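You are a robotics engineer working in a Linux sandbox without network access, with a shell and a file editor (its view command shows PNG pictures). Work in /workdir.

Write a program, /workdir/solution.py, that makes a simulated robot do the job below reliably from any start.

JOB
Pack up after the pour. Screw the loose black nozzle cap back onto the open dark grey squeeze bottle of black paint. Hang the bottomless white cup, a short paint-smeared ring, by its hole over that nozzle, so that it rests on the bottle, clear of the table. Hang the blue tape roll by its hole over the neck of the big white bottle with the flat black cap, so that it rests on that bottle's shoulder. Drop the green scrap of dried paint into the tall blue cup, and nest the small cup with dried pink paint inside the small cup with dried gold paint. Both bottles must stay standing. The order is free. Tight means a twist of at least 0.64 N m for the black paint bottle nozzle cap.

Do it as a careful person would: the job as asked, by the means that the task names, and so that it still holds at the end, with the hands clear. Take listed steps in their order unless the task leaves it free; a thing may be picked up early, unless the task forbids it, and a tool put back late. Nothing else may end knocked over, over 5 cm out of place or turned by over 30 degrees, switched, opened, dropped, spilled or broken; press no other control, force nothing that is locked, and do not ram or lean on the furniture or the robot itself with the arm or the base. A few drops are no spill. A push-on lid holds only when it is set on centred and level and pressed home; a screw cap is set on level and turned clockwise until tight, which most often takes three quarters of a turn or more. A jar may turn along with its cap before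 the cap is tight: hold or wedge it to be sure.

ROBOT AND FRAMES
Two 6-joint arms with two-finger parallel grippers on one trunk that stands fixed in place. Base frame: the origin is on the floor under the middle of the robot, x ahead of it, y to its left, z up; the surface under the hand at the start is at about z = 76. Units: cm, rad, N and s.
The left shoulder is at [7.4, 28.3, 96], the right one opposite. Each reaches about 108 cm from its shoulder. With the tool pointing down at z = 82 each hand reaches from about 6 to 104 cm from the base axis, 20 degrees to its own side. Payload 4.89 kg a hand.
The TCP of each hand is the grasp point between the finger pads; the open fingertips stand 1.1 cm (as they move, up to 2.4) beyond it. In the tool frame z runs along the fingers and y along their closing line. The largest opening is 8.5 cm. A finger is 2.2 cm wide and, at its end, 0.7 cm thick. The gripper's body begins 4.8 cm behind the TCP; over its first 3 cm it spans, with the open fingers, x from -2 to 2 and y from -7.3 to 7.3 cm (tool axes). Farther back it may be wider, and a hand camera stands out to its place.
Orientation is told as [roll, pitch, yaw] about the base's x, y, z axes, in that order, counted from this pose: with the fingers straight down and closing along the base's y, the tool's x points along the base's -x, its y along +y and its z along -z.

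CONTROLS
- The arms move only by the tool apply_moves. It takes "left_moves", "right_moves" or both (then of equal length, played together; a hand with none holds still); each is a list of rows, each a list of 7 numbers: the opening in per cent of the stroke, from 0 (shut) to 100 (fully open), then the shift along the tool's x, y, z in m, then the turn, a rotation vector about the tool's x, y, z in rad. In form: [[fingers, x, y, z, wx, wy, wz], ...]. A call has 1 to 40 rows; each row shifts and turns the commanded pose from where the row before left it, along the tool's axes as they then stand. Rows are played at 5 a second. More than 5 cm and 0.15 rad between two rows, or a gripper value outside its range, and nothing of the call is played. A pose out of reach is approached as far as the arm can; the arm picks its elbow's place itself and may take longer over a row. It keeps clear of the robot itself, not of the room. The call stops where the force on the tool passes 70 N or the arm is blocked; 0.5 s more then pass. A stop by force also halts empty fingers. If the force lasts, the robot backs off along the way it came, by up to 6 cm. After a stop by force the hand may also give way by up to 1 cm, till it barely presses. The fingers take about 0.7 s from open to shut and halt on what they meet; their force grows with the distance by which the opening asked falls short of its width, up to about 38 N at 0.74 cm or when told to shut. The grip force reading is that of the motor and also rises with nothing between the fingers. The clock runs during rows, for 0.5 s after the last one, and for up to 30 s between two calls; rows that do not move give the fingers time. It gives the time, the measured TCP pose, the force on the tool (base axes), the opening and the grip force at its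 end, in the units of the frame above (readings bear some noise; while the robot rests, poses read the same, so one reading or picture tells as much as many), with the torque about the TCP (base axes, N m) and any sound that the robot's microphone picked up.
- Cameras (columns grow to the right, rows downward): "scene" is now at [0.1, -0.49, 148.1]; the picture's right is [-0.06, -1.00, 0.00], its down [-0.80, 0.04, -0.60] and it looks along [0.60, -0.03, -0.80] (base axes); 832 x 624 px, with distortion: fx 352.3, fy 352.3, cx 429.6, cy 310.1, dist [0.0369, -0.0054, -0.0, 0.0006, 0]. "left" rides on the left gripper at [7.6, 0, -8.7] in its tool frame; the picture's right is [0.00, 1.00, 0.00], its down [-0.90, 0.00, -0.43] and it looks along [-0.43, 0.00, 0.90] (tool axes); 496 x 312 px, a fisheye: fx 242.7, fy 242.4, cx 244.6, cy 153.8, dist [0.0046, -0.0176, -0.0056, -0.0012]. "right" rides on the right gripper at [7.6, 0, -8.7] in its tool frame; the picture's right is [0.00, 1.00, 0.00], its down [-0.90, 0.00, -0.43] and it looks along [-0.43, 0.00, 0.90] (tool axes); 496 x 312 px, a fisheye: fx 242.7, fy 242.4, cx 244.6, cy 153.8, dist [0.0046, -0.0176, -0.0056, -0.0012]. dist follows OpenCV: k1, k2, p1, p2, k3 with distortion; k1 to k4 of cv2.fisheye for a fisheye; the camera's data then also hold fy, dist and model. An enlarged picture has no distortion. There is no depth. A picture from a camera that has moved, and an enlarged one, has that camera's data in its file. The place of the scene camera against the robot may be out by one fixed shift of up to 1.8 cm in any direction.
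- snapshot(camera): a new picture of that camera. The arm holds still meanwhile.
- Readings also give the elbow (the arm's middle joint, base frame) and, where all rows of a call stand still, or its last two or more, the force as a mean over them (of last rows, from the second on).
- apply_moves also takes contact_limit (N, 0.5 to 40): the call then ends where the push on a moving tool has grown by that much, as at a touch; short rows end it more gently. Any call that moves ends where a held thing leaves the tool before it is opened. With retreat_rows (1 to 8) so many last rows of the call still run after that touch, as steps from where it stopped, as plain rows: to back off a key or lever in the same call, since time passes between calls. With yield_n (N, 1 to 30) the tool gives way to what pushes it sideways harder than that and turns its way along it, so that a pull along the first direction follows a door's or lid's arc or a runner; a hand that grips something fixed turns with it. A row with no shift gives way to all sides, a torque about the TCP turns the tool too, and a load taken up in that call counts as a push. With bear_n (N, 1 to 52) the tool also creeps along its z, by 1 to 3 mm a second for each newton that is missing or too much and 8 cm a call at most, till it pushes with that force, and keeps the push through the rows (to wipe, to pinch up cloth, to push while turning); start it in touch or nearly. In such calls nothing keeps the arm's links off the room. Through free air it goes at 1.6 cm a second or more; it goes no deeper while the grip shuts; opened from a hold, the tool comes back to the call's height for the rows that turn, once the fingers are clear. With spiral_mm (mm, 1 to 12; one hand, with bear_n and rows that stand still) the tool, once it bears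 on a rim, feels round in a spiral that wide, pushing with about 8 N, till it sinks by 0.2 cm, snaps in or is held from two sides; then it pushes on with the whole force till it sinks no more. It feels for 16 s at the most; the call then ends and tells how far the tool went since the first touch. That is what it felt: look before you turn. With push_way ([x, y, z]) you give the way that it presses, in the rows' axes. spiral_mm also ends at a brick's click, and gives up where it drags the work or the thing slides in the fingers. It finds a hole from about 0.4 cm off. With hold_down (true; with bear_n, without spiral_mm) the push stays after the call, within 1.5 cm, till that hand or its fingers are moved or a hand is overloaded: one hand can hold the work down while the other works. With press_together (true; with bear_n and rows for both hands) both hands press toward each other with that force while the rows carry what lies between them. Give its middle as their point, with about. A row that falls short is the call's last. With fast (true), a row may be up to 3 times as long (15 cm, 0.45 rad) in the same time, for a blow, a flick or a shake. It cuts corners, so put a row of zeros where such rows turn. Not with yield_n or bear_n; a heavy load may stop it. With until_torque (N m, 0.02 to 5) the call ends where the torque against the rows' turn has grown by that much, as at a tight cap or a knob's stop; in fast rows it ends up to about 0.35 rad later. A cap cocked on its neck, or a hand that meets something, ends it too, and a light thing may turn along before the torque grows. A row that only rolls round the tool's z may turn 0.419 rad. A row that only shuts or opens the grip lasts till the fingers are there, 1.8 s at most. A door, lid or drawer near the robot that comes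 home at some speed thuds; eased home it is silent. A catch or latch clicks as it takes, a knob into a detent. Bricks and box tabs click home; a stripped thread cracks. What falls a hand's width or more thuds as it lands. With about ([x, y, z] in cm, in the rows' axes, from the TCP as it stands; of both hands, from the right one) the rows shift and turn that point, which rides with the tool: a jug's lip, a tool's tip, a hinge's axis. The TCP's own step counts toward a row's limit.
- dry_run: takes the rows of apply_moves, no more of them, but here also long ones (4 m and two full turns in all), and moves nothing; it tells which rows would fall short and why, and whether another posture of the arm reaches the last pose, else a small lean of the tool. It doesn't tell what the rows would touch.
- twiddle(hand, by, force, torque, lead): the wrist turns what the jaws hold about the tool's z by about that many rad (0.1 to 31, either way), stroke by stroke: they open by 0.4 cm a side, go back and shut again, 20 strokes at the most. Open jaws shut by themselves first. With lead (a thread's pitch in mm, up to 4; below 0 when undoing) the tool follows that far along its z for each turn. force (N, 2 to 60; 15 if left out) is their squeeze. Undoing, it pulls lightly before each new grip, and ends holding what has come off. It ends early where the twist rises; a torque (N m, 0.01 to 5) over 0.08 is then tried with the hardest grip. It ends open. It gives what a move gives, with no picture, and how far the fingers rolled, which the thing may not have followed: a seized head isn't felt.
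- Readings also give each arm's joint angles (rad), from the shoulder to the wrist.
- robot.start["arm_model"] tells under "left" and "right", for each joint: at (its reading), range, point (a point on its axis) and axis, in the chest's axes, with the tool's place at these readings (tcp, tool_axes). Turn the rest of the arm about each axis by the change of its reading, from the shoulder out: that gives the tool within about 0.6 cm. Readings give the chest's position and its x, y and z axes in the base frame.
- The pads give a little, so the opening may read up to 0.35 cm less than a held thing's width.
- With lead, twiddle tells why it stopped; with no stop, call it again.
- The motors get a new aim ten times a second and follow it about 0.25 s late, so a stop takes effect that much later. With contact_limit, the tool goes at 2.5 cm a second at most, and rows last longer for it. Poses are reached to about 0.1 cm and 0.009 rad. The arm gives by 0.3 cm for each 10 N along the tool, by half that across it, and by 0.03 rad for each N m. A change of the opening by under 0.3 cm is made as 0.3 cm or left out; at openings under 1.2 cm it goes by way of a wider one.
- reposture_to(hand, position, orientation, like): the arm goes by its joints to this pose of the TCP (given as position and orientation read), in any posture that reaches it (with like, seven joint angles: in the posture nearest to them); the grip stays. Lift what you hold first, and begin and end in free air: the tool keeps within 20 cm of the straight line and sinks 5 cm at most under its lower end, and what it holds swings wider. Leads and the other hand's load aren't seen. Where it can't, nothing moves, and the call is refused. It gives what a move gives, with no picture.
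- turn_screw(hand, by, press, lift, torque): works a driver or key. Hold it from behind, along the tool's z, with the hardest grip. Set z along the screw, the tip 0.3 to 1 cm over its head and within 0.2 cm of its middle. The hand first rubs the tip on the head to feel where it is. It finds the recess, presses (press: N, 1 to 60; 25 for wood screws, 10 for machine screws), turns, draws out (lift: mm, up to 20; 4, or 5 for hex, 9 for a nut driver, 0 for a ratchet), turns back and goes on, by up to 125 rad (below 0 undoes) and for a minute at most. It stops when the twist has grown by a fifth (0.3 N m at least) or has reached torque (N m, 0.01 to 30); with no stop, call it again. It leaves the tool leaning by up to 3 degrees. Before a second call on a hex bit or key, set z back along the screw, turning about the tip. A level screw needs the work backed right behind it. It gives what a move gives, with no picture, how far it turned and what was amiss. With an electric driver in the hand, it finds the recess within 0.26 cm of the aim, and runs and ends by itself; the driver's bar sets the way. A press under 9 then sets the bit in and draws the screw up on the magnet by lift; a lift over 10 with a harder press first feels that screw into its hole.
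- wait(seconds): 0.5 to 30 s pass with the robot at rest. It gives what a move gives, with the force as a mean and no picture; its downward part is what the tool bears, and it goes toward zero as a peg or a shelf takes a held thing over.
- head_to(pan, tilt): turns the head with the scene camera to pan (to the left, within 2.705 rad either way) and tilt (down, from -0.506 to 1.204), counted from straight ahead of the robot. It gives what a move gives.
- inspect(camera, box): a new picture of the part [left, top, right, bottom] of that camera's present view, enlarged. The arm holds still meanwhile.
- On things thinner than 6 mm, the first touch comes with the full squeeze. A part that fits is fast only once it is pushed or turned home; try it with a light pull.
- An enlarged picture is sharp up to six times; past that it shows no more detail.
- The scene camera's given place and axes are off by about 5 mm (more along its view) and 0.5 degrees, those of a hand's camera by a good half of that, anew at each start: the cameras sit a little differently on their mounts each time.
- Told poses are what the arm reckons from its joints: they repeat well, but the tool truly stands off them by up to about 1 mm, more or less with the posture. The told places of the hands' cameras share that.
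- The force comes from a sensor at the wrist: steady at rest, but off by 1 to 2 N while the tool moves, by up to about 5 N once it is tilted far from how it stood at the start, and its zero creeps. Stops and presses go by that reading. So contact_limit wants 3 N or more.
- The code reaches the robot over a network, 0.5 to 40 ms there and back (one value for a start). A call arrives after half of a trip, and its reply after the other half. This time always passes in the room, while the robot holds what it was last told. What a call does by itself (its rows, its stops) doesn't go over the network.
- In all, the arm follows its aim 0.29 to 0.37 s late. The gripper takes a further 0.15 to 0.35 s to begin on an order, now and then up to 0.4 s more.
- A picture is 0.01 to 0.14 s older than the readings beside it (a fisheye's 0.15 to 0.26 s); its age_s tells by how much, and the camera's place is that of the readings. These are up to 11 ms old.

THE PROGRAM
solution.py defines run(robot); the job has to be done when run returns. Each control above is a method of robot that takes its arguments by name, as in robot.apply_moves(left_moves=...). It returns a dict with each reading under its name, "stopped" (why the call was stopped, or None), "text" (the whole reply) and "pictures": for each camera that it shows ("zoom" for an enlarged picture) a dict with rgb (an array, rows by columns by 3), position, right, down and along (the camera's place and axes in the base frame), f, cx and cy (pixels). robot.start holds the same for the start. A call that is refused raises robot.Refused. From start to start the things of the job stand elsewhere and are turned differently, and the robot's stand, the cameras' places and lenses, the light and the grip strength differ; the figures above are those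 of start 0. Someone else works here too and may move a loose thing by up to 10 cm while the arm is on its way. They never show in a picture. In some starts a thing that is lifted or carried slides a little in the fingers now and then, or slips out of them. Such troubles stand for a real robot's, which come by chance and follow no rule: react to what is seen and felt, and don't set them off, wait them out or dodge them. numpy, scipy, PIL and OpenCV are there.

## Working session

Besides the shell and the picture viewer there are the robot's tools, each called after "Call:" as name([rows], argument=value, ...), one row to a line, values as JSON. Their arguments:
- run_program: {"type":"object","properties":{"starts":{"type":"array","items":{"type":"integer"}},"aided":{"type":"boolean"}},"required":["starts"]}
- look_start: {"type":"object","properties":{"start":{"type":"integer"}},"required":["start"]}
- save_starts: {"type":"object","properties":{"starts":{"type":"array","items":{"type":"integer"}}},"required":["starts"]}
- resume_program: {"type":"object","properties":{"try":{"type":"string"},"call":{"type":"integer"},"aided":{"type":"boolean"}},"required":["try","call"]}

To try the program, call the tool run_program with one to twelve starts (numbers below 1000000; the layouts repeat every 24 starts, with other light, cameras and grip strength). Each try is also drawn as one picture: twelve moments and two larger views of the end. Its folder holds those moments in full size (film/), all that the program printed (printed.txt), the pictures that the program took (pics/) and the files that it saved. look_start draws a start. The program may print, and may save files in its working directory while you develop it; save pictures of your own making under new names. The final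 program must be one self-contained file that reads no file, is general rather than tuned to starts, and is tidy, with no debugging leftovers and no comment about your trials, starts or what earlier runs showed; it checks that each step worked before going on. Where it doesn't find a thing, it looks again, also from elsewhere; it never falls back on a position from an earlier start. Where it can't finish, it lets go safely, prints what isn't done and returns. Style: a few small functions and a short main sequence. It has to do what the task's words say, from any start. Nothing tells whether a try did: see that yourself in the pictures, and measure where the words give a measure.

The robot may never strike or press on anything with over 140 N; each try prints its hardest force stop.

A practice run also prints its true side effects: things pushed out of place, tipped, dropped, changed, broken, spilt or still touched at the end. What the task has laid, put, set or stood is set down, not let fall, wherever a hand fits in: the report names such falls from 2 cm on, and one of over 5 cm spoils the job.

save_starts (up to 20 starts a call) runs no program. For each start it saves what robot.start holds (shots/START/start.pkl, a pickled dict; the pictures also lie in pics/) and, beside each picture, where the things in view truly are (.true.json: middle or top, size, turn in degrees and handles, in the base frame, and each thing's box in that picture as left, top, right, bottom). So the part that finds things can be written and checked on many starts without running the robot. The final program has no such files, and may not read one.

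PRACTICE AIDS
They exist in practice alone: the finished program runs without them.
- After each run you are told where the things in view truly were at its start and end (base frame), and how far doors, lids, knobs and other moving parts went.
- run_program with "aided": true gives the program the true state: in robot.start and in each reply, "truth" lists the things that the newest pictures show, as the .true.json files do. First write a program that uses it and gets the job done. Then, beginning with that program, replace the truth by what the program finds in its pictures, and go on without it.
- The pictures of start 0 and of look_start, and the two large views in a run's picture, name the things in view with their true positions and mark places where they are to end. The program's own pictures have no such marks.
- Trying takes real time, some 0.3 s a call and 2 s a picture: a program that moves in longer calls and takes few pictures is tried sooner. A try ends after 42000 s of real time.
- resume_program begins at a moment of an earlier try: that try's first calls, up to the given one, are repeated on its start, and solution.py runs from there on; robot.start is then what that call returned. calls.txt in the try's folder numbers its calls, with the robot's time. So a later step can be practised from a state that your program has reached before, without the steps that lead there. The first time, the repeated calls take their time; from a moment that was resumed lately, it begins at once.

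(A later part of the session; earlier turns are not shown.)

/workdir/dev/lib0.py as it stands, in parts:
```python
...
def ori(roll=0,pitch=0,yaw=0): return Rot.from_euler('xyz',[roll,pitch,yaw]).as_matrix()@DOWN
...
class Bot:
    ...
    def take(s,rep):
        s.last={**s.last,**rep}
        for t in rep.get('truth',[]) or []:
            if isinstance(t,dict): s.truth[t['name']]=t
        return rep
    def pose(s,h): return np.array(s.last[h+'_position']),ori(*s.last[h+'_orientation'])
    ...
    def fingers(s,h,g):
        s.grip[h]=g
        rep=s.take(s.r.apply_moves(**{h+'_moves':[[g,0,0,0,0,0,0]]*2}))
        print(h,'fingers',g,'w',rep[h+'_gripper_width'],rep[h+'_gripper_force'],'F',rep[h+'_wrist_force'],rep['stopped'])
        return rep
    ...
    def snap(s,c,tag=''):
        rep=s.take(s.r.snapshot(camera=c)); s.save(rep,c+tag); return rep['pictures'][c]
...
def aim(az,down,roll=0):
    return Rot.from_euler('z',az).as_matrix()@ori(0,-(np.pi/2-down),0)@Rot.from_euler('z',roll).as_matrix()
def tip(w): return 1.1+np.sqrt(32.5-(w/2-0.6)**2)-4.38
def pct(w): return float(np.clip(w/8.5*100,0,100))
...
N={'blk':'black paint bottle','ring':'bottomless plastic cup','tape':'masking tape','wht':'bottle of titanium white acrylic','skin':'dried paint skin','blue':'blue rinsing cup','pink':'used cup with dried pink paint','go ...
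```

Call:
run_program(starts=[1,2,4], aided=true)

```text
start 1: the program ran to its end; ended at 104 s after 83 calls; force stops 3, the hardest at 90 N; side effects: none; picture: runs/009_start1/film.png
truly, at the start (base frame, cm): black paint bottle middle [50.0, 15.0, 86.4], turned -90.0 degrees; bottomless plastic cup middle [95.0, 15.0, 86.8], turned -90.0 degrees; masking tape middle [45.0, -22.0, 77.2], turned -90.0 degrees; bottle of titanium white acrylic middle [52.0, -5.0, 88.4], turned -90.0 degrees; dried paint skin middle [38.9, 26.9, 76.6], turned 0.0 degrees; blue rinsing cup middle [52.0, 30.0, 81.5], turned -90.0 degrees; used cup with dried pink paint middle [39.0, 7.0, 79.0], turned -90.0 degrees; used cup with dried gold paint middle [39.0, -7.0, 79.0], turned -90.0 degrees; titanium white acrylic cap middle [52.0, -5.0, 100.3], turned -90.0 degrees; black paint bottle nozzle cap middle [49.0, 43.0, 78.3], turned -90.0 degrees
truly, at the end (base frame, cm): black paint bottle middle [50.0, 15.0, 86.4], turned -90.0 degrees; bottomless plastic cup middle [95.0, 15.0, 86.8], turned -90.0 degrees; masking tape middle [45.0, -22.0, 77.2], turned -90.0 degrees; bottle of titanium white acrylic middle [52.0, -5.0, 88.4], turned -90.0 degrees; dried paint skin middle [38.7, 26.6, 76.6], turned -16.0 degrees; blue rinsing cup middle [52.0, 30.0, 81.5], turned -90.0 degrees; used cup with dried pink paint middle [39.0, 7.0, 79.0], turned -90.0 degrees; used cup with dried gold paint middle [39.0, -7.0, 79.0], turned -90.0 degrees; black paint bottle nozzle cap middle [49.0, 43.0, 78.3], turned -90.0 degrees; titanium white acrylic cap middle [52.0, -5.0, 100.3], turned -90.0 degrees
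left want [ 38.9  26.9 110. ] at [38.87, 26.96, 109.96] [0.002, -0.003, 0.0] F [0.3, 0.9, 0.4] w 6.52 0.1 t 1.7
left want [38.9 26.9 84. ] at [38.83, 26.86, 84.07] [0.0, 0.0, 0.0] F [0.2, 0.4, 0.5] w 6.52 0.0 t 3.9
along 0.15 4.2 | closed 4.36 4.0 [0.3, 0.0, 2.1]  | up 4.36 4.3  [38.9, 27.0, 82.2] -1.0 0
along 0.3 4.2 | closed 4.36 4.3 [0.5, 0.6, 2.8]  | up 4.36 4.1  [38.8, 27.0, 82.0] 0.0 0
along 0.05 4.0 | closed 4.2 5.2 [0.5, 0.9, 3.0]  | up 4.2 5.1  [38.8, 26.9, 82.3] -1.0 0
along 0.15 3.5 | closed 3.88 11.7 [-1.8, 1.0, 7.7]  | up 3.84 10.8  [38.9, 27.0, 82.2] -2.0 1
along 0.45 4.2 | closed 4.32 4.4 [-0.4, 0.7, 2.2]  | up 4.32 3.9  [38.9, 26.9, 81.9] 0.0 1
across 0.0 1.9 | closed 2.24 9.5 [-0.5, 0.9, 4.1]  | up 2.28 10.8  [38.8, 26.8, 82.2] -4.0 2
across 0.5 1.5 | closed 1.48 0.1 [-3.7, 0.9, 10.3] stopped in row 1 (left hand): the force on the tool passed its limit at 90 N (the readings | up 1.48 0.2  [38.6, 26.8, 76.6] -10.0 0
across 0.05 1.9 | closed 2.2 10.4 [-1.6, 2.4, 4.9] stopped in row 2 (left hand): the force on the tool passed its limit at 70 N (the readings | up 2.24 9.7  [38.5, 26.7, 82.1] -16.0 1
across 0.35 1.5 | closed 1.52 6.6 [-1.2, -1.0, 6.6] stopped in row 1 (left hand): the force on the tool passed its limit at 70 N (the readings | up 0.4 0.0 stopped in row 1 (left hand): the held thing left the tool;  [38.7, 26.6, 76.6] -16.0 0

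start 2: the program ran to its end; ended at 105 s after 83 calls; force stops 2, the hardest at 110 N; side effects: none; picture: runs/009_start2/film.png
truly, at the start (base frame, cm): black paint bottle middle [45.0, 5.0, 86.4], turned -90.0 degrees; bottomless plastic cup middle [90.0, 5.0, 86.8], turned -90.0 degrees; masking tape middle [40.0, -32.0, 77.2], turned -90.0 degrees; bottle of titanium white acrylic middle [47.0, -15.0, 88.4], turned -90.0 degrees; dried paint skin middle [33.9, 16.9, 76.6], turned 0.0 degrees; blue rinsing cup middle [47.0, 20.0, 81.5], turned -90.0 degrees; used cup with dried pink paint middle [34.0, -3.0, 79.0], turned -90.0 degrees; used cup with dried gold paint middle [34.0, -17.0, 79.0], turned -90.0 degrees; titanium white acrylic cap middle [47.0, -15.0, 100.3], turned -90.0 degrees
truly, at the end (base frame, cm): black paint bottle middle [45.0, 5.0, 86.4], turned -90.0 degrees; bottomless plastic cup middle [90.0, 5.0, 86.8], turned -90.0 degrees; masking tape middle [40.0, -32.0, 77.2], turned -90.0 degrees; bottle of titanium white acrylic middle [47.0, -15.0, 88.4], turned -90.0 degrees; dried paint skin middle [33.6, 17.0, 76.6], turned -22.0 degrees; blue rinsing cup middle [47.0, 20.0, 81.5], turned -90.0 degrees; used cup with dried pink paint middle [34.0, -3.0, 79.0], turned -90.0 degrees; used cup with dried gold paint middle [34.0, -17.0, 79.0], turned -90.0 degrees; titanium white acrylic cap middle [47.0, -15.0, 100.3], turned -90.0 degrees; black paint bottle nozzle cap middle [44.0, 33.0, 78.3], turned -90.0 degrees
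left want [ 33.9  16.9 110. ] at [33.87, 16.86, 109.96] [0.0, -0.002, 0.0] F [0.0, 0.0, 0.7] w 6.51 0.1 t 1.9
left want [33.9 16.9 84. ] at [33.86, 16.91, 84.02] [0.0, 0.002, 0.0] F [0.2, 0.2, 0.5] w 6.51 0.1 t 4.0
along 0.15 4.2 | closed 4.37 4.1 [0.3, -0.4, 2.3]  | up 4.37 3.6  [34.0, 16.9, 82.2] 0.0 0
along 0.3 4.2 | closed 4.41 4.1 [0.2, 0.2, 4.1]  | up 4.37 3.3  [34.0, 17.0, 82.0] 0.0 0
along 0.05 4.0 | closed 4.24 6.0 [-1.2, -0.5, 2.9]  | up 4.2 5.5  [33.9, 17.0, 82.4] -1.0 0
along 0.15 3.5 | closed 3.8 12.2 [-0.1, -0.2, 3.8]  | up 3.8 11.7  [34.0, 16.8, 82.1] -2.0 0
along 0.45 4.2 | closed 4.41 4.2 [0.5, -0.2, 2.1]  | up 4.41 3.8  [33.8, 16.8, 82.0] 0.0 1
across 0.0 1.9 | closed 2.25 8.8 [-0.3, -0.1, 0.5] stopped in row 1 (left hand): the force on the tool passed its limit at 70 N (the readings | up 2.29 11.3  [33.7, 16.9, 82.1] -5.0 1
across 0.5 1.5 | closed 1.47 0.0 [0.8, -0.5, 1.5] stopped in row 2 (left hand): the held thing left the tool; the commanded pose is now the  | up 1.47 0.1  [33.8, 16.7, 76.6] -13.0 0
across 0.05 1.9 | closed 2.21 10.0 [0.0, -1.0, 4.1]  | up 2.25 10.7  [33.6, 16.7, 82.0] -18.0 1
across 0.35 1.5 | closed 1.28 0.1 [-2.7, -1.5, 5.6] stopped in row 1 (left hand): the force on the tool passed its limit at 110 N (the reading | up 1.47 0.1  [33.6, 17.0, 76.6] -23.0 0

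start 4: the program ran to its end; ended at 107 s after 83 calls; force stops 0; side effects: none; picture: runs/009_start4/film.png
truly, at the start (base frame, cm): black paint bottle middle [50.0, 0.0, 86.4], turned -90.0 degrees; bottomless plastic cup middle [95.0, 0.0, 86.8], turned -90.0 degrees; masking tape middle [45.0, -37.0, 77.2], turned -90.0 degrees; bottle of titanium white acrylic middle [52.0, -20.0, 88.4], turned -90.0 degrees; dried paint skin middle [38.9, 11.9, 76.6], turned 0.0 degrees; blue rinsing cup middle [52.0, 15.0, 81.5], turned -90.0 degrees; used cup with dried pink paint middle [39.0, -8.0, 79.0], turned -90.0 degrees; used cup with dried gold paint middle [39.0, -22.0, 79.0], turned -90.0 degrees; titanium white acrylic cap middle [52.0, -20.0, 100.3], turned -90.0 degrees; black paint bottle nozzle cap middle [49.0, 28.0, 78.3], turned -90.0 degrees
truly, at the end (base frame, cm): black paint bottle middle [50.0, 0.0, 86.4], turned -90.0 degrees; bottomless plastic cup middle [95.0, 0.0, 86.8], turned -90.0 degrees; masking tape middle [45.0, -37.0, 77.2], turned -90.0 degrees; bottle of titanium white acrylic middle [52.0, -20.0, 88.4], turned -90.0 degrees; dried paint skin middle [38.9, 12.0, 76.6], turned 0.0 degrees; blue rinsing cup middle [52.0, 15.0, 81.5], turned -90.0 degrees; used cup with dried pink paint middle [39.0, -8.0, 79.0], turned -90.0 degrees; used cup with dried gold paint middle [39.0, -22.0, 79.0], turned -90.0 degrees; black paint bottle nozzle cap middle [49.0, 28.0, 78.3], turned -90.0 degrees; titanium white acrylic cap middle [52.0, -20.0, 100.3], turned -90.0 degrees
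left want [ 38.9  11.9 110. ] at [38.89, 11.93, 109.99] [0.0, 0.0, 0.0] F [0.0, -0.1, -0.2] w 6.53 0.0 t 1.3
left want [38.9 11.9 84. ] at [38.89, 11.97, 84.04] [0.0, 0.002, 0.0] F [0.3, -0.3, 0.1] w 6.53 0.0 t 3.4
along 0.15 4.2 | closed 4.39 4.0 [0.1, -0.1, 2.0]  | up 4.36 4.0  [38.9, 12.0, 82.2] 0.0 0
along 0.3 4.2 | closed 4.65 13.3 [0.3, 0.1, 0.5] stopped in row 2 (left hand): the held thing left the tool; the commanded pose is now the  | up 3.99 0.1  [38.8, 12.0, 80.7] 1.0 11
along 0.05 4.0 | closed 4.22 5.5 [-1.0, 0.4, 2.9]  | up 4.19 5.2  [38.2, 14.2, 82.2] 47.0 176
along 0.15 3.5 | closed 3.83 11.4 [-0.6, 0.3, 3.9]  | up 3.83 11.1  [39.0, 11.7, 82.2] 0.0 175
along 0.45 4.2 | closed 4.39 4.3 [-0.1, 0.1, 1.4]  | up 4.39 3.6  [38.9, 11.8, 81.9] 0.0 175
across 0.0 1.9 | closed 2.24 11.8 [0.0, 0.2, 0.3]  | up 2.24 11.2  [38.9, 11.7, 82.1] 0.0 176
across 0.5 1.5 | closed 1.95 15.8 [0.3, 0.0, 0.2]  | up 1.95 15.3  [38.9, 12.3, 81.9] 0.0 161
across 0.05 1.9 | closed 2.28 12.2 [-0.4, 0.8, 4.4]  | up 2.28 12.5  [38.9, 12.4, 82.0] 0.0 166
across 0.35 1.5 | closed 2.08 20.6 [0.3, 0.1, 2.6]  | up 2.08 20.3  [38.6, 11.7, 81.7] 1.0 175
```

```bash
cd /workdir; cat dev/lib0.py > solution.py; cat >> solution.py <<'E'
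import io,contextlib,sys
OUT=sys.stdout
def say(*a): print(*a,file=OUT)
def run(robot):
  with contextlib.redirect_stdout(open('verbose.txt','w')):
    b=Bot(robot)
    def T(k): return np.array(b.truth[N[k]]['centre'][:2])
    def S(k): t=b.truth[N[k]]; return t['centre'],t['yaw'],t['tilt']
    def radial(h,P):
        d=P-[6,42 if h=='left' else -42]
        return np.arctan2(d[1],d[0])+np.arcsin(13.3/np.linalg.norm(d))*(1 if h=='left' else -1)
    def go(h,q,R=None,**k):
        rep=b.go(h,q,R,**k)
        if rep['stopped'] and 'as much as was asked' not in rep['stopped']: say('   STOP',rep['time'],rep['stopped'][:100],rep[h+'_position'])
        return rep
    def rel(h,k):
        p,R=b.pose(h); return np.round(R.T@(np.array(b.truth[N[k]]['centre'])-p),1),b.truth[N[k]]['tilt'],b.last[h+'_gripper_width'],b.last[h+'_gripper_force']
    def park(h):
        p,R=b.pose(h); go(h,(p[0],p[1],max(p[2],112))); go(h,(40,52 if h=='left' else -52,114),ori())
    def pick(h,k,z,R,op,shut,off=(0,0),safe=110):
        for i in range(3):
            P=T(k); p,_=b.pose(h); Rk=R()
            if k!='ring':
                if np.linalg.norm(p[:2]-P-off)>1: go(h,(p[0],p[1],safe))
                go(h,(*(P+off),safe),Rk,grip=pct(op))
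            else: go(h,(P[0]-20,P[1],108),Rk,grip=pct(op))
            b.snap(h,'_far_'+k)
            ok=True
            for dz in (10,4,0):
                if np.linalg.norm(T(k)-P)>0.7: say('  MOVED',k,'before dz',dz,P,'->',S(k),b.last['time']); ok=False; break
                go(h,(*(P+off),z+dz),**({} if dz==10 else dict(contact_limit=4,step=0.5))); b.snap(h,f'_dz{dz}_'+k)
            if ok and np.linalg.norm(T(k)-P)>0.7: say('  MOVED',k,'at grasp',P,'->',S(k),b.last['time']); ok=False
            if not ok:
                go(h,(*(P+off),z+10))
                if k=='ring': go(h,(P[0]-20,P[1],108))
                continue
            rep=b.fingers(h,pct(shut))
            if rep['stopped']: say('   STOP closing',rep['stopped'][:100])
            b.snap(h,'_shut_'+k); say('  shut',k,*rel(h,k))
            return True
    def carry(h,k,way):
        for q in way:
            rep=go(h,q); b.snap(h,'_carry_'+k); say('  carry',k,*rel(h,k),rep['time'])
            if rep['stopped'] or np.linalg.norm(rel(h,k)[0])>7:
                robot.wait(seconds=2); b.snap(h,'_lost_'+k); b.snap('scene','_lost_'+k); say('  LOST',k,S(k)); return False
        return True
    park('left'); park('right'); b.snap('scene','_first')
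    if N['cap'] not in b.truth:
        b.truth[N['cap']]={'centre':[*(T('blk')+[-1,28]),78.3],'tilt':0,'yaw':0}
    def scrap():
        h='left'
        if not pick(h,'skin',76.1+tip(4.8),lambda:ori(0,0,(np.radians(b.truth[N['skin']]['yaw'])-np.pi/2+2)%np.pi-2),6.6,4.1,safe=104): return
        P=T('skin'); Q=T('blue')
        if not carry(h,'skin',[(*P,84),(*P,96),(*Q,96)]): return
        if np.linalg.norm(T('blue')-Q)>0.7: say('  MOVED blue',Q,S('blue')); Q=T('blue'); go(h,(*Q,96))
        go(h,(*Q,88),contact_limit=4,step=0.5); b.snap(h,'_in'); b.fingers(h,pct(5.2)); go(h,(*Q,98)); b.snap(h,'_done_skin'); say('  done',S('skin'),S('blue')); return True
    def pink():
        h='right'
        if not pick(h,'pink',82.1-1.0+tip(6.1),ori,8.5,5.6): return
        P=T('pink'); Q=T('gold')
        if not carry(h,'pink',[(*P,87),(*P,93),(*Q,93)]): return
        if np.linalg.norm(T('gold')-Q)>0.7: say('  MOVED gold',Q,S('gold')); Q=T('gold'); go(h,(*Q,93))
        rep=go(h,(*Q,83),contact_limit=3,step=0.3); b.snap(h,'_in'); say('  in',rep[h+'_position'],S('pink')); b.fingers(h,pct(7.5)); go(h,(*Q,94)); b.snap(h,'_done_pink'); say('  done',S('pink'),S('gold')); return True
    def tape():
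        h='right'; off=np.array([0,-4.7])
        if not pick(h,'tape',78.5-1.3+tip(2),ori,4.5,0,off): return
        P=T('tape')+off; Q=T('wht')+off
        if not carry(h,'tape',[(*P,86),(*P,110),(*Q,110)]): return
        if np.linalg.norm(T('wht')+off-Q)>0.7: say('  MOVED wht',Q,S('wht')); Q=T('wht')+off; go(h,(*Q,110))
        rep=go(h,(*Q,99),contact_limit=3,step=0.3); b.snap(h,'_in'); say('  in',rep[h+'_position'],S('tape')); b.fingers(h,pct(2.5)); go(h,(*Q,112)); b.snap(h,'_done_tape'); say('  done',S('tape'),S('wht')); return True
    def cap():
        h='right'
        for i in range(2):
            B=T('blk'); az=radial(h,B); R=aim(az,np.radians(25)); G=np.array([*B,88.5])-0.7*np.array([np.cos(az),np.sin(az),0])
            go(h,G-9*R[:,2]+[0,0,22],R,grip=100); b.snap(h,'_above_blk'); go(h,G-9*R[:,2],R); b.snap(h,'_side_blk')
            if np.linalg.norm(T('blk')-B)<0.7: break
            say('  MOVED blk',B,S('blk'))
        go(h,G,R,step=0.5,contact_limit=5); b.snap(h,'_around_blk'); b.fingers(h,pct(6.7))
        h='left'; done=False
        for i in range(2):
            if b.truth[N['cap']]['tilt']>20: break
            if not pick(h,'cap',76.2+tip(5.1),ori,7.2,0): break
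            P=T('cap')
            if not carry(h,'cap',[(*P,84),(*P,109),(*B,109)]): continue
            rep=go(h,(*B,96),step=0.3,contact_limit=5); b.snap(h,'_in'); say('  in',rep[h+'_position'],S('cap'))
            rep=b.take(robot.twiddle(hand='left',by=12,force=20,torque=0.8,lead=3)); say('  ',[l for l in rep['text'].split('\n') if not l.startswith(('left','right','chest','head','time'))])
            b.fingers(h,pct(7.5)); go(h,(*B,110)); b.snap(h,'_done_cap'); say('  done',S('cap'),S('blk')); done=True; break
        park('left'); b.fingers('right',100); go('right',G-9*R[:,2],R); go('right',G-9*R[:,2]+[0,0,22],R)
        return True
    def ring():
        P=T('ring'); h='left' if P[1]>=0 else 'right'; R=aim(radial(h,P),np.radians(60))
        if not pick(h,'ring',84.9+0.6+2.15,lambda:R,8.5,5.6): return
        P=T('ring'); Q=T('blk')
        if not carry(h,'ring',[(*P,95),(P[0]-20,P[1],107),(*Q,107)]): return
        if np.linalg.norm(T('blk')-Q)>0.7: say('  MOVED blk',Q,S('blk')); Q=T('blk'); go(h,(*Q,107))
        rep=go(h,(*Q,95.5),contact_limit=3,step=0.3); b.snap(h,'_in'); say('  in',rep[h+'_position'],S('ring')); b.fingers(h,100); go(h,(*Q,110)); b.snap(h,'_done_ring'); say('  done',S('ring'),S('blk')); return True
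    for f,k in ((cap,'cap'),(scrap,'skin'),(pink,'pink'),(tape,'tape'),(ring,'ring')):
        for i in range(2):
            say(f.__name__)
            ok=f()
            if k=='ring':
                for h in ('left','right'):
                    p,_=b.pose(h)
                    if p[0]>70: go(h,(p[0],p[1],max(p[2],97))); go(h,(p[0]-20,p[1],108))
            for h in ('left','right'):
                if abs(b.pose(h)[0][1])<51: park(h)
            b.snap('scene','_after_'+k)
            if ok or (b.truth[N[k]]['tilt']>20 and k not in('skin','tape')): break
E
```

```text
(no output)
```

Call:
run_program(starts=[1,2,3,4,5,6], aided=true)

```text
start 1: the program ran to its end; ended at 217 s after 142 calls; force stops 0; side effects: none; picture: runs/010_start1/film.png
truly, at the start (base frame, cm): black paint bottle middle [50.0, 15.0, 86.4], turned -90.0 degrees; bottomless plastic cup middle [95.0, 15.0, 86.8], turned -90.0 degrees; masking tape middle [45.0, -22.0, 77.2], turned -90.0 degrees; bottle of titanium white acrylic middle [52.0, -5.0, 88.4], turned -90.0 degrees; dried paint skin middle [38.9, 26.9, 76.6], turned 0.0 degrees; blue rinsing cup middle [52.0, 30.0, 81.5], turned -90.0 degrees; used cup with dried pink paint middle [39.0, 7.0, 79.0], turned -90.0 degrees; used cup with dried gold paint middle [39.0, -7.0, 79.0], turned -90.0 degrees; titanium white acrylic cap middle [52.0, -5.0, 100.3], turned -90.0 degrees; black paint bottle nozzle cap middle [49.0, 43.0, 78.3], turned -90.0 degrees
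truly, at the end (base frame, cm): black paint bottle middle [49.8, 14.9, 86.4], turned -95.0 degrees; bottomless plastic cup middle [49.8, 14.9, 96.0], turned -89.0 degrees; masking tape middle [52.0, -5.0, 97.9], turned -90.0 degrees; bottle of titanium white acrylic middle [52.0, -5.0, 88.4], turned -90.0 degrees; dried paint skin middle [52.0, 30.1, 77.0], turned -6.0 degrees; blue rinsing cup middle [52.0, 30.0, 81.5], turned -90.0 degrees; used cup with dried pink paint middle [38.9, -6.8, 81.1], turned -89.0 degrees; used cup with dried gold paint middle [38.9, -6.8, 79.0], turned -90.0 degrees; black paint bottle nozzle cap middle [49.8, 14.9, 97.8], turned 7.0 degrees
truly, parts that move: paint spinner turns from 0 (shut) to 360 (open) degrees: -0 at the start, -0 to -0 on the way, 0 at the end
cap
  shut cap [ 0.  -0.  -0.1] 0 5.08 39.7
  carry cap [ 0.  -0.  -0.1] 0 5.08 39.4 33.8
  carry cap [-0.   0.  -0.2] 0 5.0 36.9 35.9
  carry cap [-0.   0.  -0.9] 0 5.0 35.2 38.0
  in [50.02, 14.97, 97.29] ([50.0, 15.0, 98.2], -78.0, 0)
   ['fingers rolled: 4.695', 'strokes: 4', 'stopped: the twist at the wrist rose to the torque asked for']
  done ([49.9, 15.0, 97.9], 7.0, 0) ([49.9, 14.9, 86.4], -95.0, 0)
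scrap
  shut skin [-0.  -0.1  1.7] 0 4.28 4.9
  carry skin [ 0.  -0.1  1.6] 0 4.28 4.1 106.5
  carry skin [-0.  -0.   1.6] 0 4.28 5.0 108.0
  carry skin [-0.  -0.   1.6] 0 4.28 4.7 109.6
  done ([52.0, 30.1, 77.0], -6.0, 0) ([52.0, 30.0, 81.5], -90.0, 0)
pink
  shut pink [0. 0. 4.] 0 5.96 9.6
  carry pink [-0.  -0.   3.9] 0 5.96 9.7 135.8
  carry pink [0.  0.2 3.8] 3 5.92 9.5 136.9
  carry pink [0.1 0.1 3.8] 4 5.92 9.4 138.4
  in [38.98, -6.99, 84.82] ([38.9, -6.9, 81.1], -89.0, 3)
  done ([38.9, -6.8, 81.1], -89.0, 1) ([38.9, -6.8, 79.0], -90.0, 0)
tape
  shut tape [-0.   4.6  2.3] 0 1.96 40.1
  carry tape [0.1 4.6 2.4] 0 1.96 40.3 166.1
  carry tape [-0.   4.6  2.3] 0 1.96 40.3 168.2
  carry tape [-0.   4.6  2.4] 0 1.96 39.9 170.0
  in [52.05, -9.65, 100.25] ([52.0, -5.0, 97.9], -90.0, 0)
  done ([52.0, -5.0, 97.9], -90.0, 0) ([52.0, -5.0, 88.4], -90.0, 0)
ring
  shut ring [0.4 0.1 0.9] 0 5.76 4.7
  carry ring [0.4 0.  0.8] 0 5.76 4.0 198.2
  carry ring [0.4 0.1 0.8] 0 5.76 3.5 200.3
  carry ring [0.4 0.1 0.8] 0 5.76 3.6 202.4
  in [49.81, 14.85, 96.9] ([49.8, 14.9, 96.0], -89.0, 0)
  done ([49.8, 14.9, 96.0], -89.0, 0) ([49.8, 14.9, 86.4], -95.0, 0)

start 2: the program ran to its end; ended at 223 s after 150 calls; force stops 0; side effects: none; picture: runs/010_start2/film.png
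truly, at the start (base frame, cm): black paint bottle middle [45.0, 5.0, 86.4], turned -90.0 degrees; bottomless plastic cup middle [90.0, 5.0, 86.8], turned -90.0 degrees; masking tape middle [40.0, -32.0, 77.2], turned -90.0 degrees; bottle of titanium white acrylic middle [47.0, -15.0, 88.4], turned -90.0 degrees; dried paint skin middle [33.9, 16.9, 76.6], turned 0.0 degrees; blue rinsing cup middle [47.0, 20.0, 81.5], turned -90.0 degrees; used cup with dried pink paint middle [34.0, -3.0, 79.0], turned -90.0 degrees; used cup with dried gold paint middle [34.0, -17.0, 79.0], turned -90.0 degrees; titanium white acrylic cap middle [47.0, -15.0, 100.3], turned -90.0 degrees
truly, at the end (base frame, cm): black paint bottle middle [44.8, 4.9, 86.4], turned -100.0 degrees; bottomless plastic cup middle [44.8, 4.9, 96.1], turned -90.0 degrees; masking tape middle [47.0, -15.0, 97.9], turned -90.0 degrees; bottle of titanium white acrylic middle [47.0, -15.0, 88.4], turned -90.0 degrees; dried paint skin middle [46.9, 19.7, 77.0], turned -4.0 degrees; blue rinsing cup middle [47.0, 19.9, 81.5], turned -90.0 degrees; used cup with dried pink paint middle [34.1, -16.9, 81.1], turned -90.0 degrees; used cup with dried gold paint middle [34.1, -16.9, 79.0], turned -90.0 degrees; titanium white acrylic cap middle [47.0, -15.0, 100.3], turned -90.0 degrees; white mixing cup middle [65.0, -61.0, 80.8], turned -90.0 degrees
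truly, parts that move: paint spinner turns from 0 (shut) to 360 (open) degrees: -0 at the start, -0 to -0 on the way, 0 at the end
cap
  shut cap [ 0.  -0.  -0.1] 0 5.08 38.8
  carry cap [-0. -0. -0.] 0 5.08 38.7 32.0
  carry cap [ 0.  -0.  -0.1] 0 5.08 38.4 34.2
  carry cap [ 0.  -0.  -0.1] 0 5.08 37.8 36.3
  in [45.0, 5.02, 98.07] ([45.0, 5.0, 98.1], -90.0, 0)
   ['fingers rolled: 4.398', 'strokes: 4', 'stopped: the twist at the wrist rose to the torque asked for']
  done ([44.9, 4.9, 97.9], -10.0, 0) ([44.8, 4.9, 86.4], -100.0, 0)
scrap
  shut skin [-0.   0.1  1.7] 0 4.28 4.9
  carry skin [-0.1 -0.   1.6] 0 4.28 4.8 103.0
  carry skin [-0.1  0.   1.6] 0 4.28 4.9 104.5
  carry skin [0.  0.1 1.6] 0 4.28 4.3 106.0
  done ([46.9, 19.7, 77.0], -4.0, 0) ([47.0, 19.9, 81.5], -90.0, 0)
pink
  shut pink [-0.  0.  4.] 0 5.92 10.5
  carry pink [ 0. -0.  4.] 0 5.92 9.4 132.3
  carry pink [-0.1  0.   4. ] 0 5.92 9.9 133.5
  carry pink [-0. -0.  4.] 0 5.92 9.8 135.0
  in [34.08, -16.94, 85.07] ([34.1, -17.0, 81.2], -90.0, 1)
  done ([34.1, -16.9, 81.1], -90.0, 1) ([34.1, -16.9, 79.0], -90.0, 0)
tape
  MOVED tape before dz 0 [ 40. -32.] -> ([37.2, -41.4, 77.2], -89.0, 0) 156.1
  shut tape [0.  4.6 2.4] 0 1.95 38.6
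  carry tape [0.  4.7 2.4] 0 1.95 38.9 171.2
  carry tape [0.  4.7 2.4] 0 1.95 38.8 173.3
  carry tape [0.1 4.6 2.4] 0 1.95 38.7 175.6
  in [47.09, -19.64, 100.29] ([47.0, -15.0, 97.9], -88.0, 0)
  done ([47.0, -15.0, 97.9], -90.0, 0) ([47.0, -15.0, 88.4], -90.0, 0)
ring
  shut ring [0.5 0.  0.8] 0 5.71 3.2
  carry ring [0.5 0.  0.8] 0 5.71 3.6 204.1
  carry ring [0.4 0.  0.8] 0 5.71 2.8 206.0
  carry ring [ 0.5 -0.   0.7] 0 5.71 2.7 208.1
  in [44.84, 4.94, 96.88] ([44.8, 4.9, 96.1], -90.0, 0)
  done ([44.8, 4.9, 96.1], -90.0, 0) ([44.8, 4.9, 86.4], -100.0, 0)

start 3: the program ran to its end; ended at 216 s after 150 calls; force stops 0; side effects: none; picture: runs/010_start3/film.png
truly, at the start (base frame, cm): black paint bottle middle [40.0, 15.0, 86.4], turned -90.0 degrees; bottomless plastic cup middle [85.0, 15.0, 86.8], turned -90.0 degrees; masking tape middle [35.0, -22.0, 77.2], turned -90.0 degrees; bottle of titanium white acrylic middle [42.0, -5.0, 88.4], turned -90.0 degrees; dried paint skin middle [28.9, 26.9, 76.6], turned 0.0 degrees; blue rinsing cup middle [42.0, 30.0, 81.5], turned -90.0 degrees; used cup with dried pink paint middle [29.0, 7.0, 79.0], turned -90.0 degrees; used cup with dried gold paint middle [29.0, -7.0, 79.0], turned -90.0 degrees; titanium white acrylic cap middle [42.0, -5.0, 100.3], turned -90.0 degrees; black paint bottle nozzle cap middle [39.0, 43.0, 78.3], turned -90.0 degrees
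truly, at the end (base frame, cm): black paint bottle middle [39.7, 14.7, 86.4], turned -91.0 degrees; bottomless plastic cup middle [39.7, 14.7, 96.0], turned -86.0 degrees; masking tape middle [42.0, -5.0, 97.9], turned -90.0 degrees; bottle of titanium white acrylic middle [42.0, -5.0, 88.4], turned -90.0 degrees; dried paint skin middle [42.0, 29.8, 77.0], turned -2.0 degrees; blue rinsing cup middle [42.1, 30.0, 81.5], turned -90.0 degrees; used cup with dried pink paint middle [29.0, -7.1, 81.1], turned -85.0 degrees; used cup with dried gold paint middle [29.0, -7.1, 79.0], turned -91.0 degrees; white mixing cup middle [60.0, -51.0, 80.8], turned -90.0 degrees; black paint bottle nozzle cap middle [39.7, 14.7, 97.8], turned -1.0 degrees; wooden stir stick middle [58.0, -62.0, 76.1], turned -8.0 degrees; wooden stir stick middle [59.0, -66.0, 76.1], turned 5.0 degrees
truly, parts that move: paint spinner turns from 0 (shut) to 360 (open) degrees: -0 at the start, -0 to -0 on the way, 0 at the end
cap
  shut cap [-0.  0. -0.] 0 5.08 35.5
  carry cap [-0.  0.  0.] 0 5.08 35.1 31.1
  carry cap [ 0.  -0.1  0. ] 0 5.08 35.3 33.1
  carry cap [ 0. -0. -0.] 0 5.08 35.3 35.1
  in [40.04, 15.03, 98.15] ([40.0, 15.0, 98.2], -90.0, 0)
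   ['fingers rolled: 4.381', 'strokes: 4', 'stopped: the twist at the wrist rose to the torque asked for']
  done ([39.8, 14.8, 97.9], -1.0, 0) ([39.8, 14.7, 86.4], -91.0, 0)
scrap
  shut skin [-0.   0.   1.7] 0 4.32 5.0
  carry skin [ 0.  -0.   1.7] 0 4.32 4.3 100.9
  carry skin [-0.   0.   1.7] 0 4.32 4.3 102.3
  carry skin [-0.   0.   1.7] 0 4.32 4.1 104.5
  done ([42.0, 29.8, 77.0], -2.0, 0) ([42.1, 30.0, 81.5], -90.0, 0)
pink
  MOVED pink before dz 0 [29.  7.] -> ([27.5, 16.0, 79.0], -86.0, 0) 125.4
  shut pink [ 0.  -0.1  4. ] 0 5.97 8.9
  carry pink [ 0.  -0.1  3.9] 0 5.97 8.8 138.5
  carry pink [ 0.  -0.1  4. ] 0 5.97 8.1 139.5
  carry pink [-0. -0.  4.] 0 5.97 7.7 141.5
  in [29.06, -7.02, 85.09] ([29.1, -7.1, 81.1], -85.0, 0)
  done ([29.0, -7.1, 81.1], -85.0, 0) ([29.0, -7.1, 79.0], -91.0, 0)
tape
  shut tape [0.  4.6 2.2] 0 1.97 36.0
  carry tape [0.  4.6 2.3] 0 1.97 36.0 167.5
  carry tape [0.  4.6 2.3] 0 1.97 35.5 169.2
  carry tape [0.  4.6 2.3] 0 1.97 35.0 170.8
  in [41.98, -9.63, 100.19] ([42.0, -5.0, 97.9], -90.0, 0)
  done ([42.0, -5.0, 97.9], -90.0, 0) ([42.0, -5.0, 88.4], -90.0, 0)
ring
  shut ring [ 0.4 -0.1  0.8] 0 5.75 3.7
  carry ring [ 0.4 -0.1  0.8] 0 5.75 3.3 197.7
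  carry ring [ 0.4 -0.   0.8] 0 5.75 3.3 199.5
  carry ring [ 0.4 -0.1  0.8] 0 5.75 2.8 201.4
  in [39.74, 14.69, 96.87] ([39.7, 14.6, 96.1], -90.0, 0)
  done ([39.7, 14.7, 96.0], -86.0, 1) ([39.7, 14.7, 86.4], -91.0, 0)

start 4: the program ran to its end; ended at 232 s after 142 calls; force stops 0; side effects: none; picture: runs/010_start4/film.png
truly, at the start (base frame, cm): black paint bottle middle [50.0, 0.0, 86.4], turned -90.0 degrees; bottomless plastic cup middle [95.0, 0.0, 86.8], turned -90.0 degrees; masking tape middle [45.0, -37.0, 77.2], turned -90.0 degrees; bottle of titanium white acrylic middle [52.0, -20.0, 88.4], turned -90.0 degrees; dried paint skin middle [38.9, 11.9, 76.6], turned 0.0 degrees; blue rinsing cup middle [52.0, 15.0, 81.5], turned -90.0 degrees; used cup with dried pink paint middle [39.0, -8.0, 79.0], turned -90.0 degrees; used cup with dried gold paint middle [39.0, -22.0, 79.0], turned -90.0 degrees; titanium white acrylic cap middle [52.0, -20.0, 100.3], turned -90.0 degrees; black paint bottle nozzle cap middle [49.0, 28.0, 78.3], turned -90.0 degrees
truly, at the end (base frame, cm): black paint bottle middle [49.9, 0.1, 86.4], turned -89.0 degrees; bottomless plastic cup middle [49.9, 0.1, 96.3], turned -90.0 degrees; masking tape middle [52.0, -20.0, 97.9], turned -90.0 degrees; bottle of titanium white acrylic middle [52.0, -20.0, 88.4], turned -90.0 degrees; dried paint skin middle [52.1, 15.1, 77.0], turned 13.0 degrees; blue rinsing cup middle [52.0, 15.0, 81.5], turned -90.0 degrees; used cup with dried pink paint middle [38.9, -22.0, 81.1], turned -90.0 degrees; used cup with dried gold paint middle [38.9, -22.0, 79.0], turned -90.0 degrees; titanium white acrylic cap middle [52.0, -20.0, 100.3], turned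 -90.0 degrees
truly, parts that move: paint spinner turns from 0 (shut) to 360 (open) degrees: -0 at the start, -0 to -0 on the way, 0 at the end
cap
  shut cap [-0.  -0.  -0.1] 0 5.08 35.8
  carry cap [-0. -0. -0.] 0 5.08 35.6 33.3
  carry cap [ 0.   0.  -0.1] 0 5.08 35.2 35.4
  carry cap [-0.1  0.  -0. ] 0 5.08 35.8 37.7
  in [50.09, -0.04, 99.02] ([50.1, 0.0, 99.1], -90.0, 0)
   ['fingers rolled: 12.008', 'strokes: 5']
  done ([50.6, -0.7, 98.4], -63.0, 23) ([50.0, 0.2, 86.4], -89.0, 0)
scrap
  shut skin [ 0.1 -0.1  1.6] 0 4.32 5.2
  carry skin [ 0.  -0.   1.6] 0 4.29 4.3 120.9
  carry skin [-0.   0.   1.6] 0 4.29 4.7 122.4
  carry skin [0.  0.  1.6] 0 4.29 4.3 124.1
  done ([52.1, 15.1, 77.0], 13.0, 0) ([52.0, 15.0, 81.5], -90.0, 0)
pink
  shut pink [0.1 0.  4. ] 0 5.97 10.2
  carry pink [0.1 0.1 3.9] 0 5.91 9.7 150.4
  carry pink [ 0. -0.  4.] 0 5.91 9.1 151.5
  carry pink [0. 0. 4.] 0 5.91 9.7 153.0
  in [39.0, -21.99, 85.06] ([38.9, -22.0, 81.1], -90.0, 1)
  done ([38.9, -22.0, 81.1], -90.0, 1) ([38.9, -22.0, 79.0], -90.0, 0)
tape
  shut tape [0.  4.7 2.3] 0 1.95 35.6
  carry tape [-0.   4.7  2.4] 0 1.95 36.2 178.8
  carry tape [0.  4.7 2.3] 0 1.95 36.1 180.8
  carry tape [-0.   4.6  2.3] 0 1.95 36.2 182.5
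  in [51.99, -24.68, 100.26] ([52.0, -20.0, 97.9], -90.0, 0)
  done ([52.0, -20.0, 97.9], -90.0, 0) ([52.0, -20.0, 88.4], -90.0, 0)
ring
  shut ring [0.4 0.  0.8] 0 5.78 2.8
  carry ring [0.3 0.  0.7] 0 5.78 3.3 212.2
  carry ring [0.3 0.  0.8] 0 5.78 2.8 214.1
  carry ring [ 0.4 -0.   0.8] 0 5.78 3.5 216.2
  in [49.93, 0.1, 97.14] ([50.0, 0.1, 96.4], -90.0, 1)
  done ([49.9, 0.1, 96.3], -90.0, 1) ([49.9, 0.1, 86.4], -89.0, 0)

start 5: the program ran to its end; ended at 220 s after 142 calls; force stops 0; side effects: none; picture: runs/010_start5/film.png
truly, at the start (base frame, cm): black paint bottle middle [40.0, 10.0, 86.4], turned -90.0 degrees; bottomless plastic cup middle [85.0, 10.0, 86.8], turned -90.0 degrees; masking tape middle [35.0, -27.0, 77.2], turned -90.0 degrees; bottle of titanium white acrylic middle [42.0, -10.0, 88.4], turned -90.0 degrees; dried paint skin middle [28.9, 21.9, 76.6], turned 0.0 degrees; blue rinsing cup middle [42.0, 25.0, 81.5], turned -90.0 degrees; used cup with dried pink paint middle [29.0, 2.0, 79.0], turned -90.0 degrees; used cup with dried gold paint middle [29.0, -12.0, 79.0], turned -90.0 degrees; titanium white acrylic cap middle [42.0, -10.0, 100.3], turned -90.0 degrees; black paint bottle nozzle cap middle [39.0, 38.0, 78.3], turned -90.0 degrees
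truly, at the end (base frame, cm): black paint bottle middle [39.6, 9.5, 86.4], turned -94.0 degrees; bottomless plastic cup middle [39.6, 9.5, 96.0], turned -90.0 degrees; masking tape middle [42.0, -10.0, 97.9], turned -90.0 degrees; bottle of titanium white acrylic middle [42.0, -10.0, 88.4], turned -90.0 degrees; dried paint skin middle [41.8, 24.4, 77.1], turned -1.0 degrees; blue rinsing cup middle [42.0, 24.9, 81.5], turned -90.0 degrees; used cup with dried pink paint middle [29.1, -11.9, 81.1], turned -90.0 degrees; used cup with dried gold paint middle [29.1, -11.9, 79.0], turned -89.0 degrees; white mixing cup middle [60.0, -56.0, 80.8], turned -90.0 degrees; titanium white acrylic cap middle [42.0, -10.0, 100.3], turned -90.0 degrees; wooden stir stick middle [58.0, -67.0, 76.1], turned -8.0 degrees
truly, parts that move: paint spinner turns from 0 (shut) to 360 (open) degrees: -0 at the start, -0 to -0 on the way, -0 at the end
cap
  shut cap [-0. -0. -0.] 0 5.07 29.3
  carry cap [-0. -0. -0.] 0 5.07 29.7 34.1
  carry cap [-0.1 -0.  -0.1] 0 5.07 30.0 36.3
  carry cap [-0. -0.  0.] 0 5.07 29.4 38.5
  in [40.02, 9.98, 98.1] ([40.0, 9.9, 98.2], -90.0, 0)
   ['fingers rolled: 4.433', 'strokes: 4', 'stopped: the twist at the wrist rose to the torque asked for']
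  done ([39.7, 9.7, 97.9], -5.0, 1) ([39.7, 9.6, 86.4], -94.0, 1)
scrap
  shut skin [-0.   0.   1.7] 0 4.37 4.8
  carry skin [-0.  -0.   1.7] 0 4.33 4.2 107.6
  carry skin [-0.1  0.1  1.6] 0 4.33 3.8 109.2
  carry skin [-0.1  0.   1.7] 0 4.33 3.9 110.7
  done ([41.8, 24.4, 77.1], -1.0, 2) ([42.0, 24.9, 81.5], -90.0, 0)
pink
  shut pink [-0.   0.1  4.1] 0 5.99 8.6
  carry pink [-0.   0.   4.1] 0 5.96 8.1 137.7
  carry pink [-0.  0.  4.] 0 5.96 8.3 138.9
  carry pink [-0.   0.1  4. ] 0 5.96 8.5 140.5
  in [29.07, -11.95, 85.12] ([29.1, -11.9, 81.1], -90.0, 0)
  done ([29.1, -11.9, 81.1], -90.0, 1) ([29.1, -11.9, 79.0], -89.0, 0)
tape
  shut tape [-0.   4.6  2.2] 0 1.96 29.9
  carry tape [-0.   4.6  2.2] 0 1.96 29.7 168.1
  carry tape [-0.   4.7  2.2] 0 1.96 30.3 170.0
  carry tape [0.1 4.7 2.3] 0 1.96 29.6 171.8
  in [42.03, -14.69, 100.15] ([42.0, -10.0, 97.9], -90.0, 0)
  done ([42.0, -10.0, 97.9], -90.0, 0) ([42.0, -10.0, 88.4], -90.0, 0)
ring
  shut ring [0.4 0.  0.8] 0 5.77 3.1
  carry ring [ 0.3 -0.1  0.8] 0 5.77 2.6 200.4
  carry ring [ 0.3 -0.   0.8] 0 5.77 2.7 202.4
  carry ring [ 0.4 -0.1  0.8] 0 5.77 2.9 204.6
  in [39.58, 9.52, 96.88] ([39.6, 9.5, 96.0], -90.0, 0)
  done ([39.6, 9.5, 96.0], -90.0, 0) ([39.6, 9.5, 86.4], -94.0, 0)

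start 6: the program ran to its end; ended at 247 s after 162 calls; force stops 0; side effects: none; picture: runs/010_start6/film.png
truly, at the start (base frame, cm): black paint bottle middle [40.0, 10.0, 86.4], turned -90.0 degrees; bottomless plastic cup middle [85.0, 10.0, 86.8], turned -90.0 degrees; masking tape middle [35.0, -27.0, 77.2], turned -90.0 degrees; bottle of titanium white acrylic middle [42.0, -10.0, 88.4], turned -90.0 degrees; dried paint skin middle [28.9, 21.9, 76.6], turned 0.0 degrees; blue rinsing cup middle [42.0, 25.0, 81.5], turned -90.0 degrees; used cup with dried pink paint middle [29.0, 2.0, 79.0], turned -90.0 degrees; used cup with dried gold paint middle [29.0, -12.0, 79.0], turned -90.0 degrees; titanium white acrylic cap middle [42.0, -10.0, 100.3], turned -90.0 degrees
truly, at the end (base frame, cm): black paint bottle middle [39.9, 9.8, 86.4], turned -94.0 degrees; bottomless plastic cup middle [39.9, 9.8, 96.1], turned -88.0 degrees; masking tape middle [42.0, -10.0, 97.9], turned -90.0 degrees; bottle of titanium white acrylic middle [42.0, -10.0, 88.4], turned -90.0 degrees; dried paint skin middle [41.8, 24.6, 77.1], turned 10.0 degrees; blue rinsing cup middle [42.0, 25.0, 81.5], turned -90.0 degrees; used cup with dried pink paint middle [29.2, -11.9, 81.1], turned -90.0 degrees; used cup with dried gold paint middle [29.2, -11.9, 79.0], turned -90.0 degrees; white mixing cup middle [60.0, -56.0, 80.8], turned -90.0 degrees; titanium white acrylic cap middle [42.0, -10.0, 100.3], turned -90.0 degrees; wooden stir stick middle [58.0, -67.0, 76.1], turned -8.0 degrees
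truly, parts that move: paint spinner turns from 0 (shut) to 360 (open) degrees: -0 at the start, -0 to 0.1 on the way, 0.1 at the end
cap
  shut cap [ 0.  0. -0.] 0 5.08 30.6
  carry cap [0. 0. 0.] 0 5.08 30.6 32.6
  carry cap [ 0.  0. -0.] 0 5.08 30.3 34.7
  carry cap [-0.   0.1 -0.1] 0 5.08 30.5 36.7
  in [40.17, 10.02, 99.06] ([40.1, 10.1, 99.1], -90.0, 0)
   ['fingers rolled: 7.662', 'strokes: 5', 'stopped: the twist at the wrist rose to the torque asked for']
  done ([40.0, 9.8, 97.9], -176.0, 0) ([39.9, 9.8, 86.4], -94.0, 0)
scrap
  shut skin [-0.  -0.   1.7] 0 4.32 4.2
  carry skin [-0.1 -0.1  1.7] 0 4.29 4.5 113.2
  carry skin [-0.1  0.   1.6] 0 4.29 4.9 114.7
  carry skin [-0.1 -0.1  1.7] 0 4.29 4.1 116.1
  done ([41.8, 24.6, 77.1], 10.0, 1) ([42.0, 25.0, 81.5], -90.0, 0)
pink
  shut pink [-0.   0.1  4. ] 0 5.97 10.5
  carry pink [-0. -0.  4.] 0 5.91 10.2 141.2
  carry pink [0. 0. 4.] 0 5.91 10.1 142.3
  carry pink [-0.  0.  4.] 0 5.91 10.5 143.7
  in [29.15, -11.89, 84.99] ([29.2, -11.9, 81.1], -90.0, 0)
  done ([29.2, -11.9, 81.1], -90.0, 1) ([29.2, -11.9, 79.0], -90.0, 0)
tape
  shut tape [-0.1  4.6  2.3] 0 1.97 31.0
  carry tape [0.  4.6 2.4] 0 1.97 31.1 170.7
  carry tape [0.  4.6 2.3] 0 1.97 30.6 172.7
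  carry tape [0.  4.6 2.3] 0 1.97 30.8 175.2
  in [41.99, -14.69, 100.22] ([42.0, -10.1, 98.0], -90.0, 1)
  done ([42.0, -10.0, 97.9], -90.0, 0) ([42.0, -10.0, 88.4], -90.0, 0)
ring
   STOP closing stopped in row 2 (left hand): the held thing left the tool; the commanded pose is now the measured o
  shut ring [ 0.4 -0.1  0.8] 0 6.13 12.3
   STOP 204.7 stopped in row 2 (left hand): the held thing left the tool; the commanded pose is now the measured o [84.99, 9.88, 94.94]
  carry ring [ 4.  -0.   7.1] 0 5.91 1.6 204.7
  LOST ring ([85.0, 9.8, 86.8], -88.0, 0)
ring
  shut ring [ 0.3 -0.   0.8] 0 5.75 3.5
  carry ring [0.4 0.  0.7] 0 5.75 3.6 228.9
  carry ring [ 0.4 -0.   0.8] 0 5.75 3.3 230.7
  carry ring [0.4 0.1 0.7] 0 5.75 3.5 232.8
  in [39.88, 9.74, 96.83] ([39.9, 9.8, 96.1], -88.0, 0)
  done ([39.9, 9.8, 96.1], -88.0, 0) ([39.9, 9.8, 86.4], -94.0, 0)
```

```bash
cd /workdir; python3 - <<'E'
s=open('solution.py').read()
s=s.replace("OUT=sys.stdout","OUT=open('log.txt','w',buffering=1)")
s=s.replace("if not pick(h,'cap',76.2+tip(5.1),ori,7.2,0): break","e=np.random.default_rng().normal(0,0.13,4); say('  errors',e.round(2))\n            if not pick(h,'cap',76.2+tip(5.1),ori,7.2,0,off=np.array([e[0],0])): break")
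s=s.replace("""            rep=go(h,(*B,96),step=0.3,contact_limit=5); b.snap(h,'_in'); say('  in',rep[h+'_position'],S('cap'))
""","""            A=B+e[1:3]+(b.pose(h)[0][:2]-T('cap')); go(h,(*A,102))
            rep=go(h,(*A,96),step=0.3,contact_limit=5); b.snap(h,'_in'); say('  in',rep[h+'_position'],S('cap'))
            rep=b.take(robot.apply_moves(left_moves=[[0,0,0,0,0,0,0]]*5,bear_n=10,spiral_mm=5)); b.snap(h,'_spiral'); say('  spiral',[l for l in rep['text'].split('\\n') if not l.startswith(('left','right','chest','head'))],rep[h+'_position'],rep[h+'_wrist_force'],S('cap'),S('blk'))
""")
open('solution.py','w').write(s)
open('dev/aided1.py','w').write(s)
E
```

```text
(no output)
```

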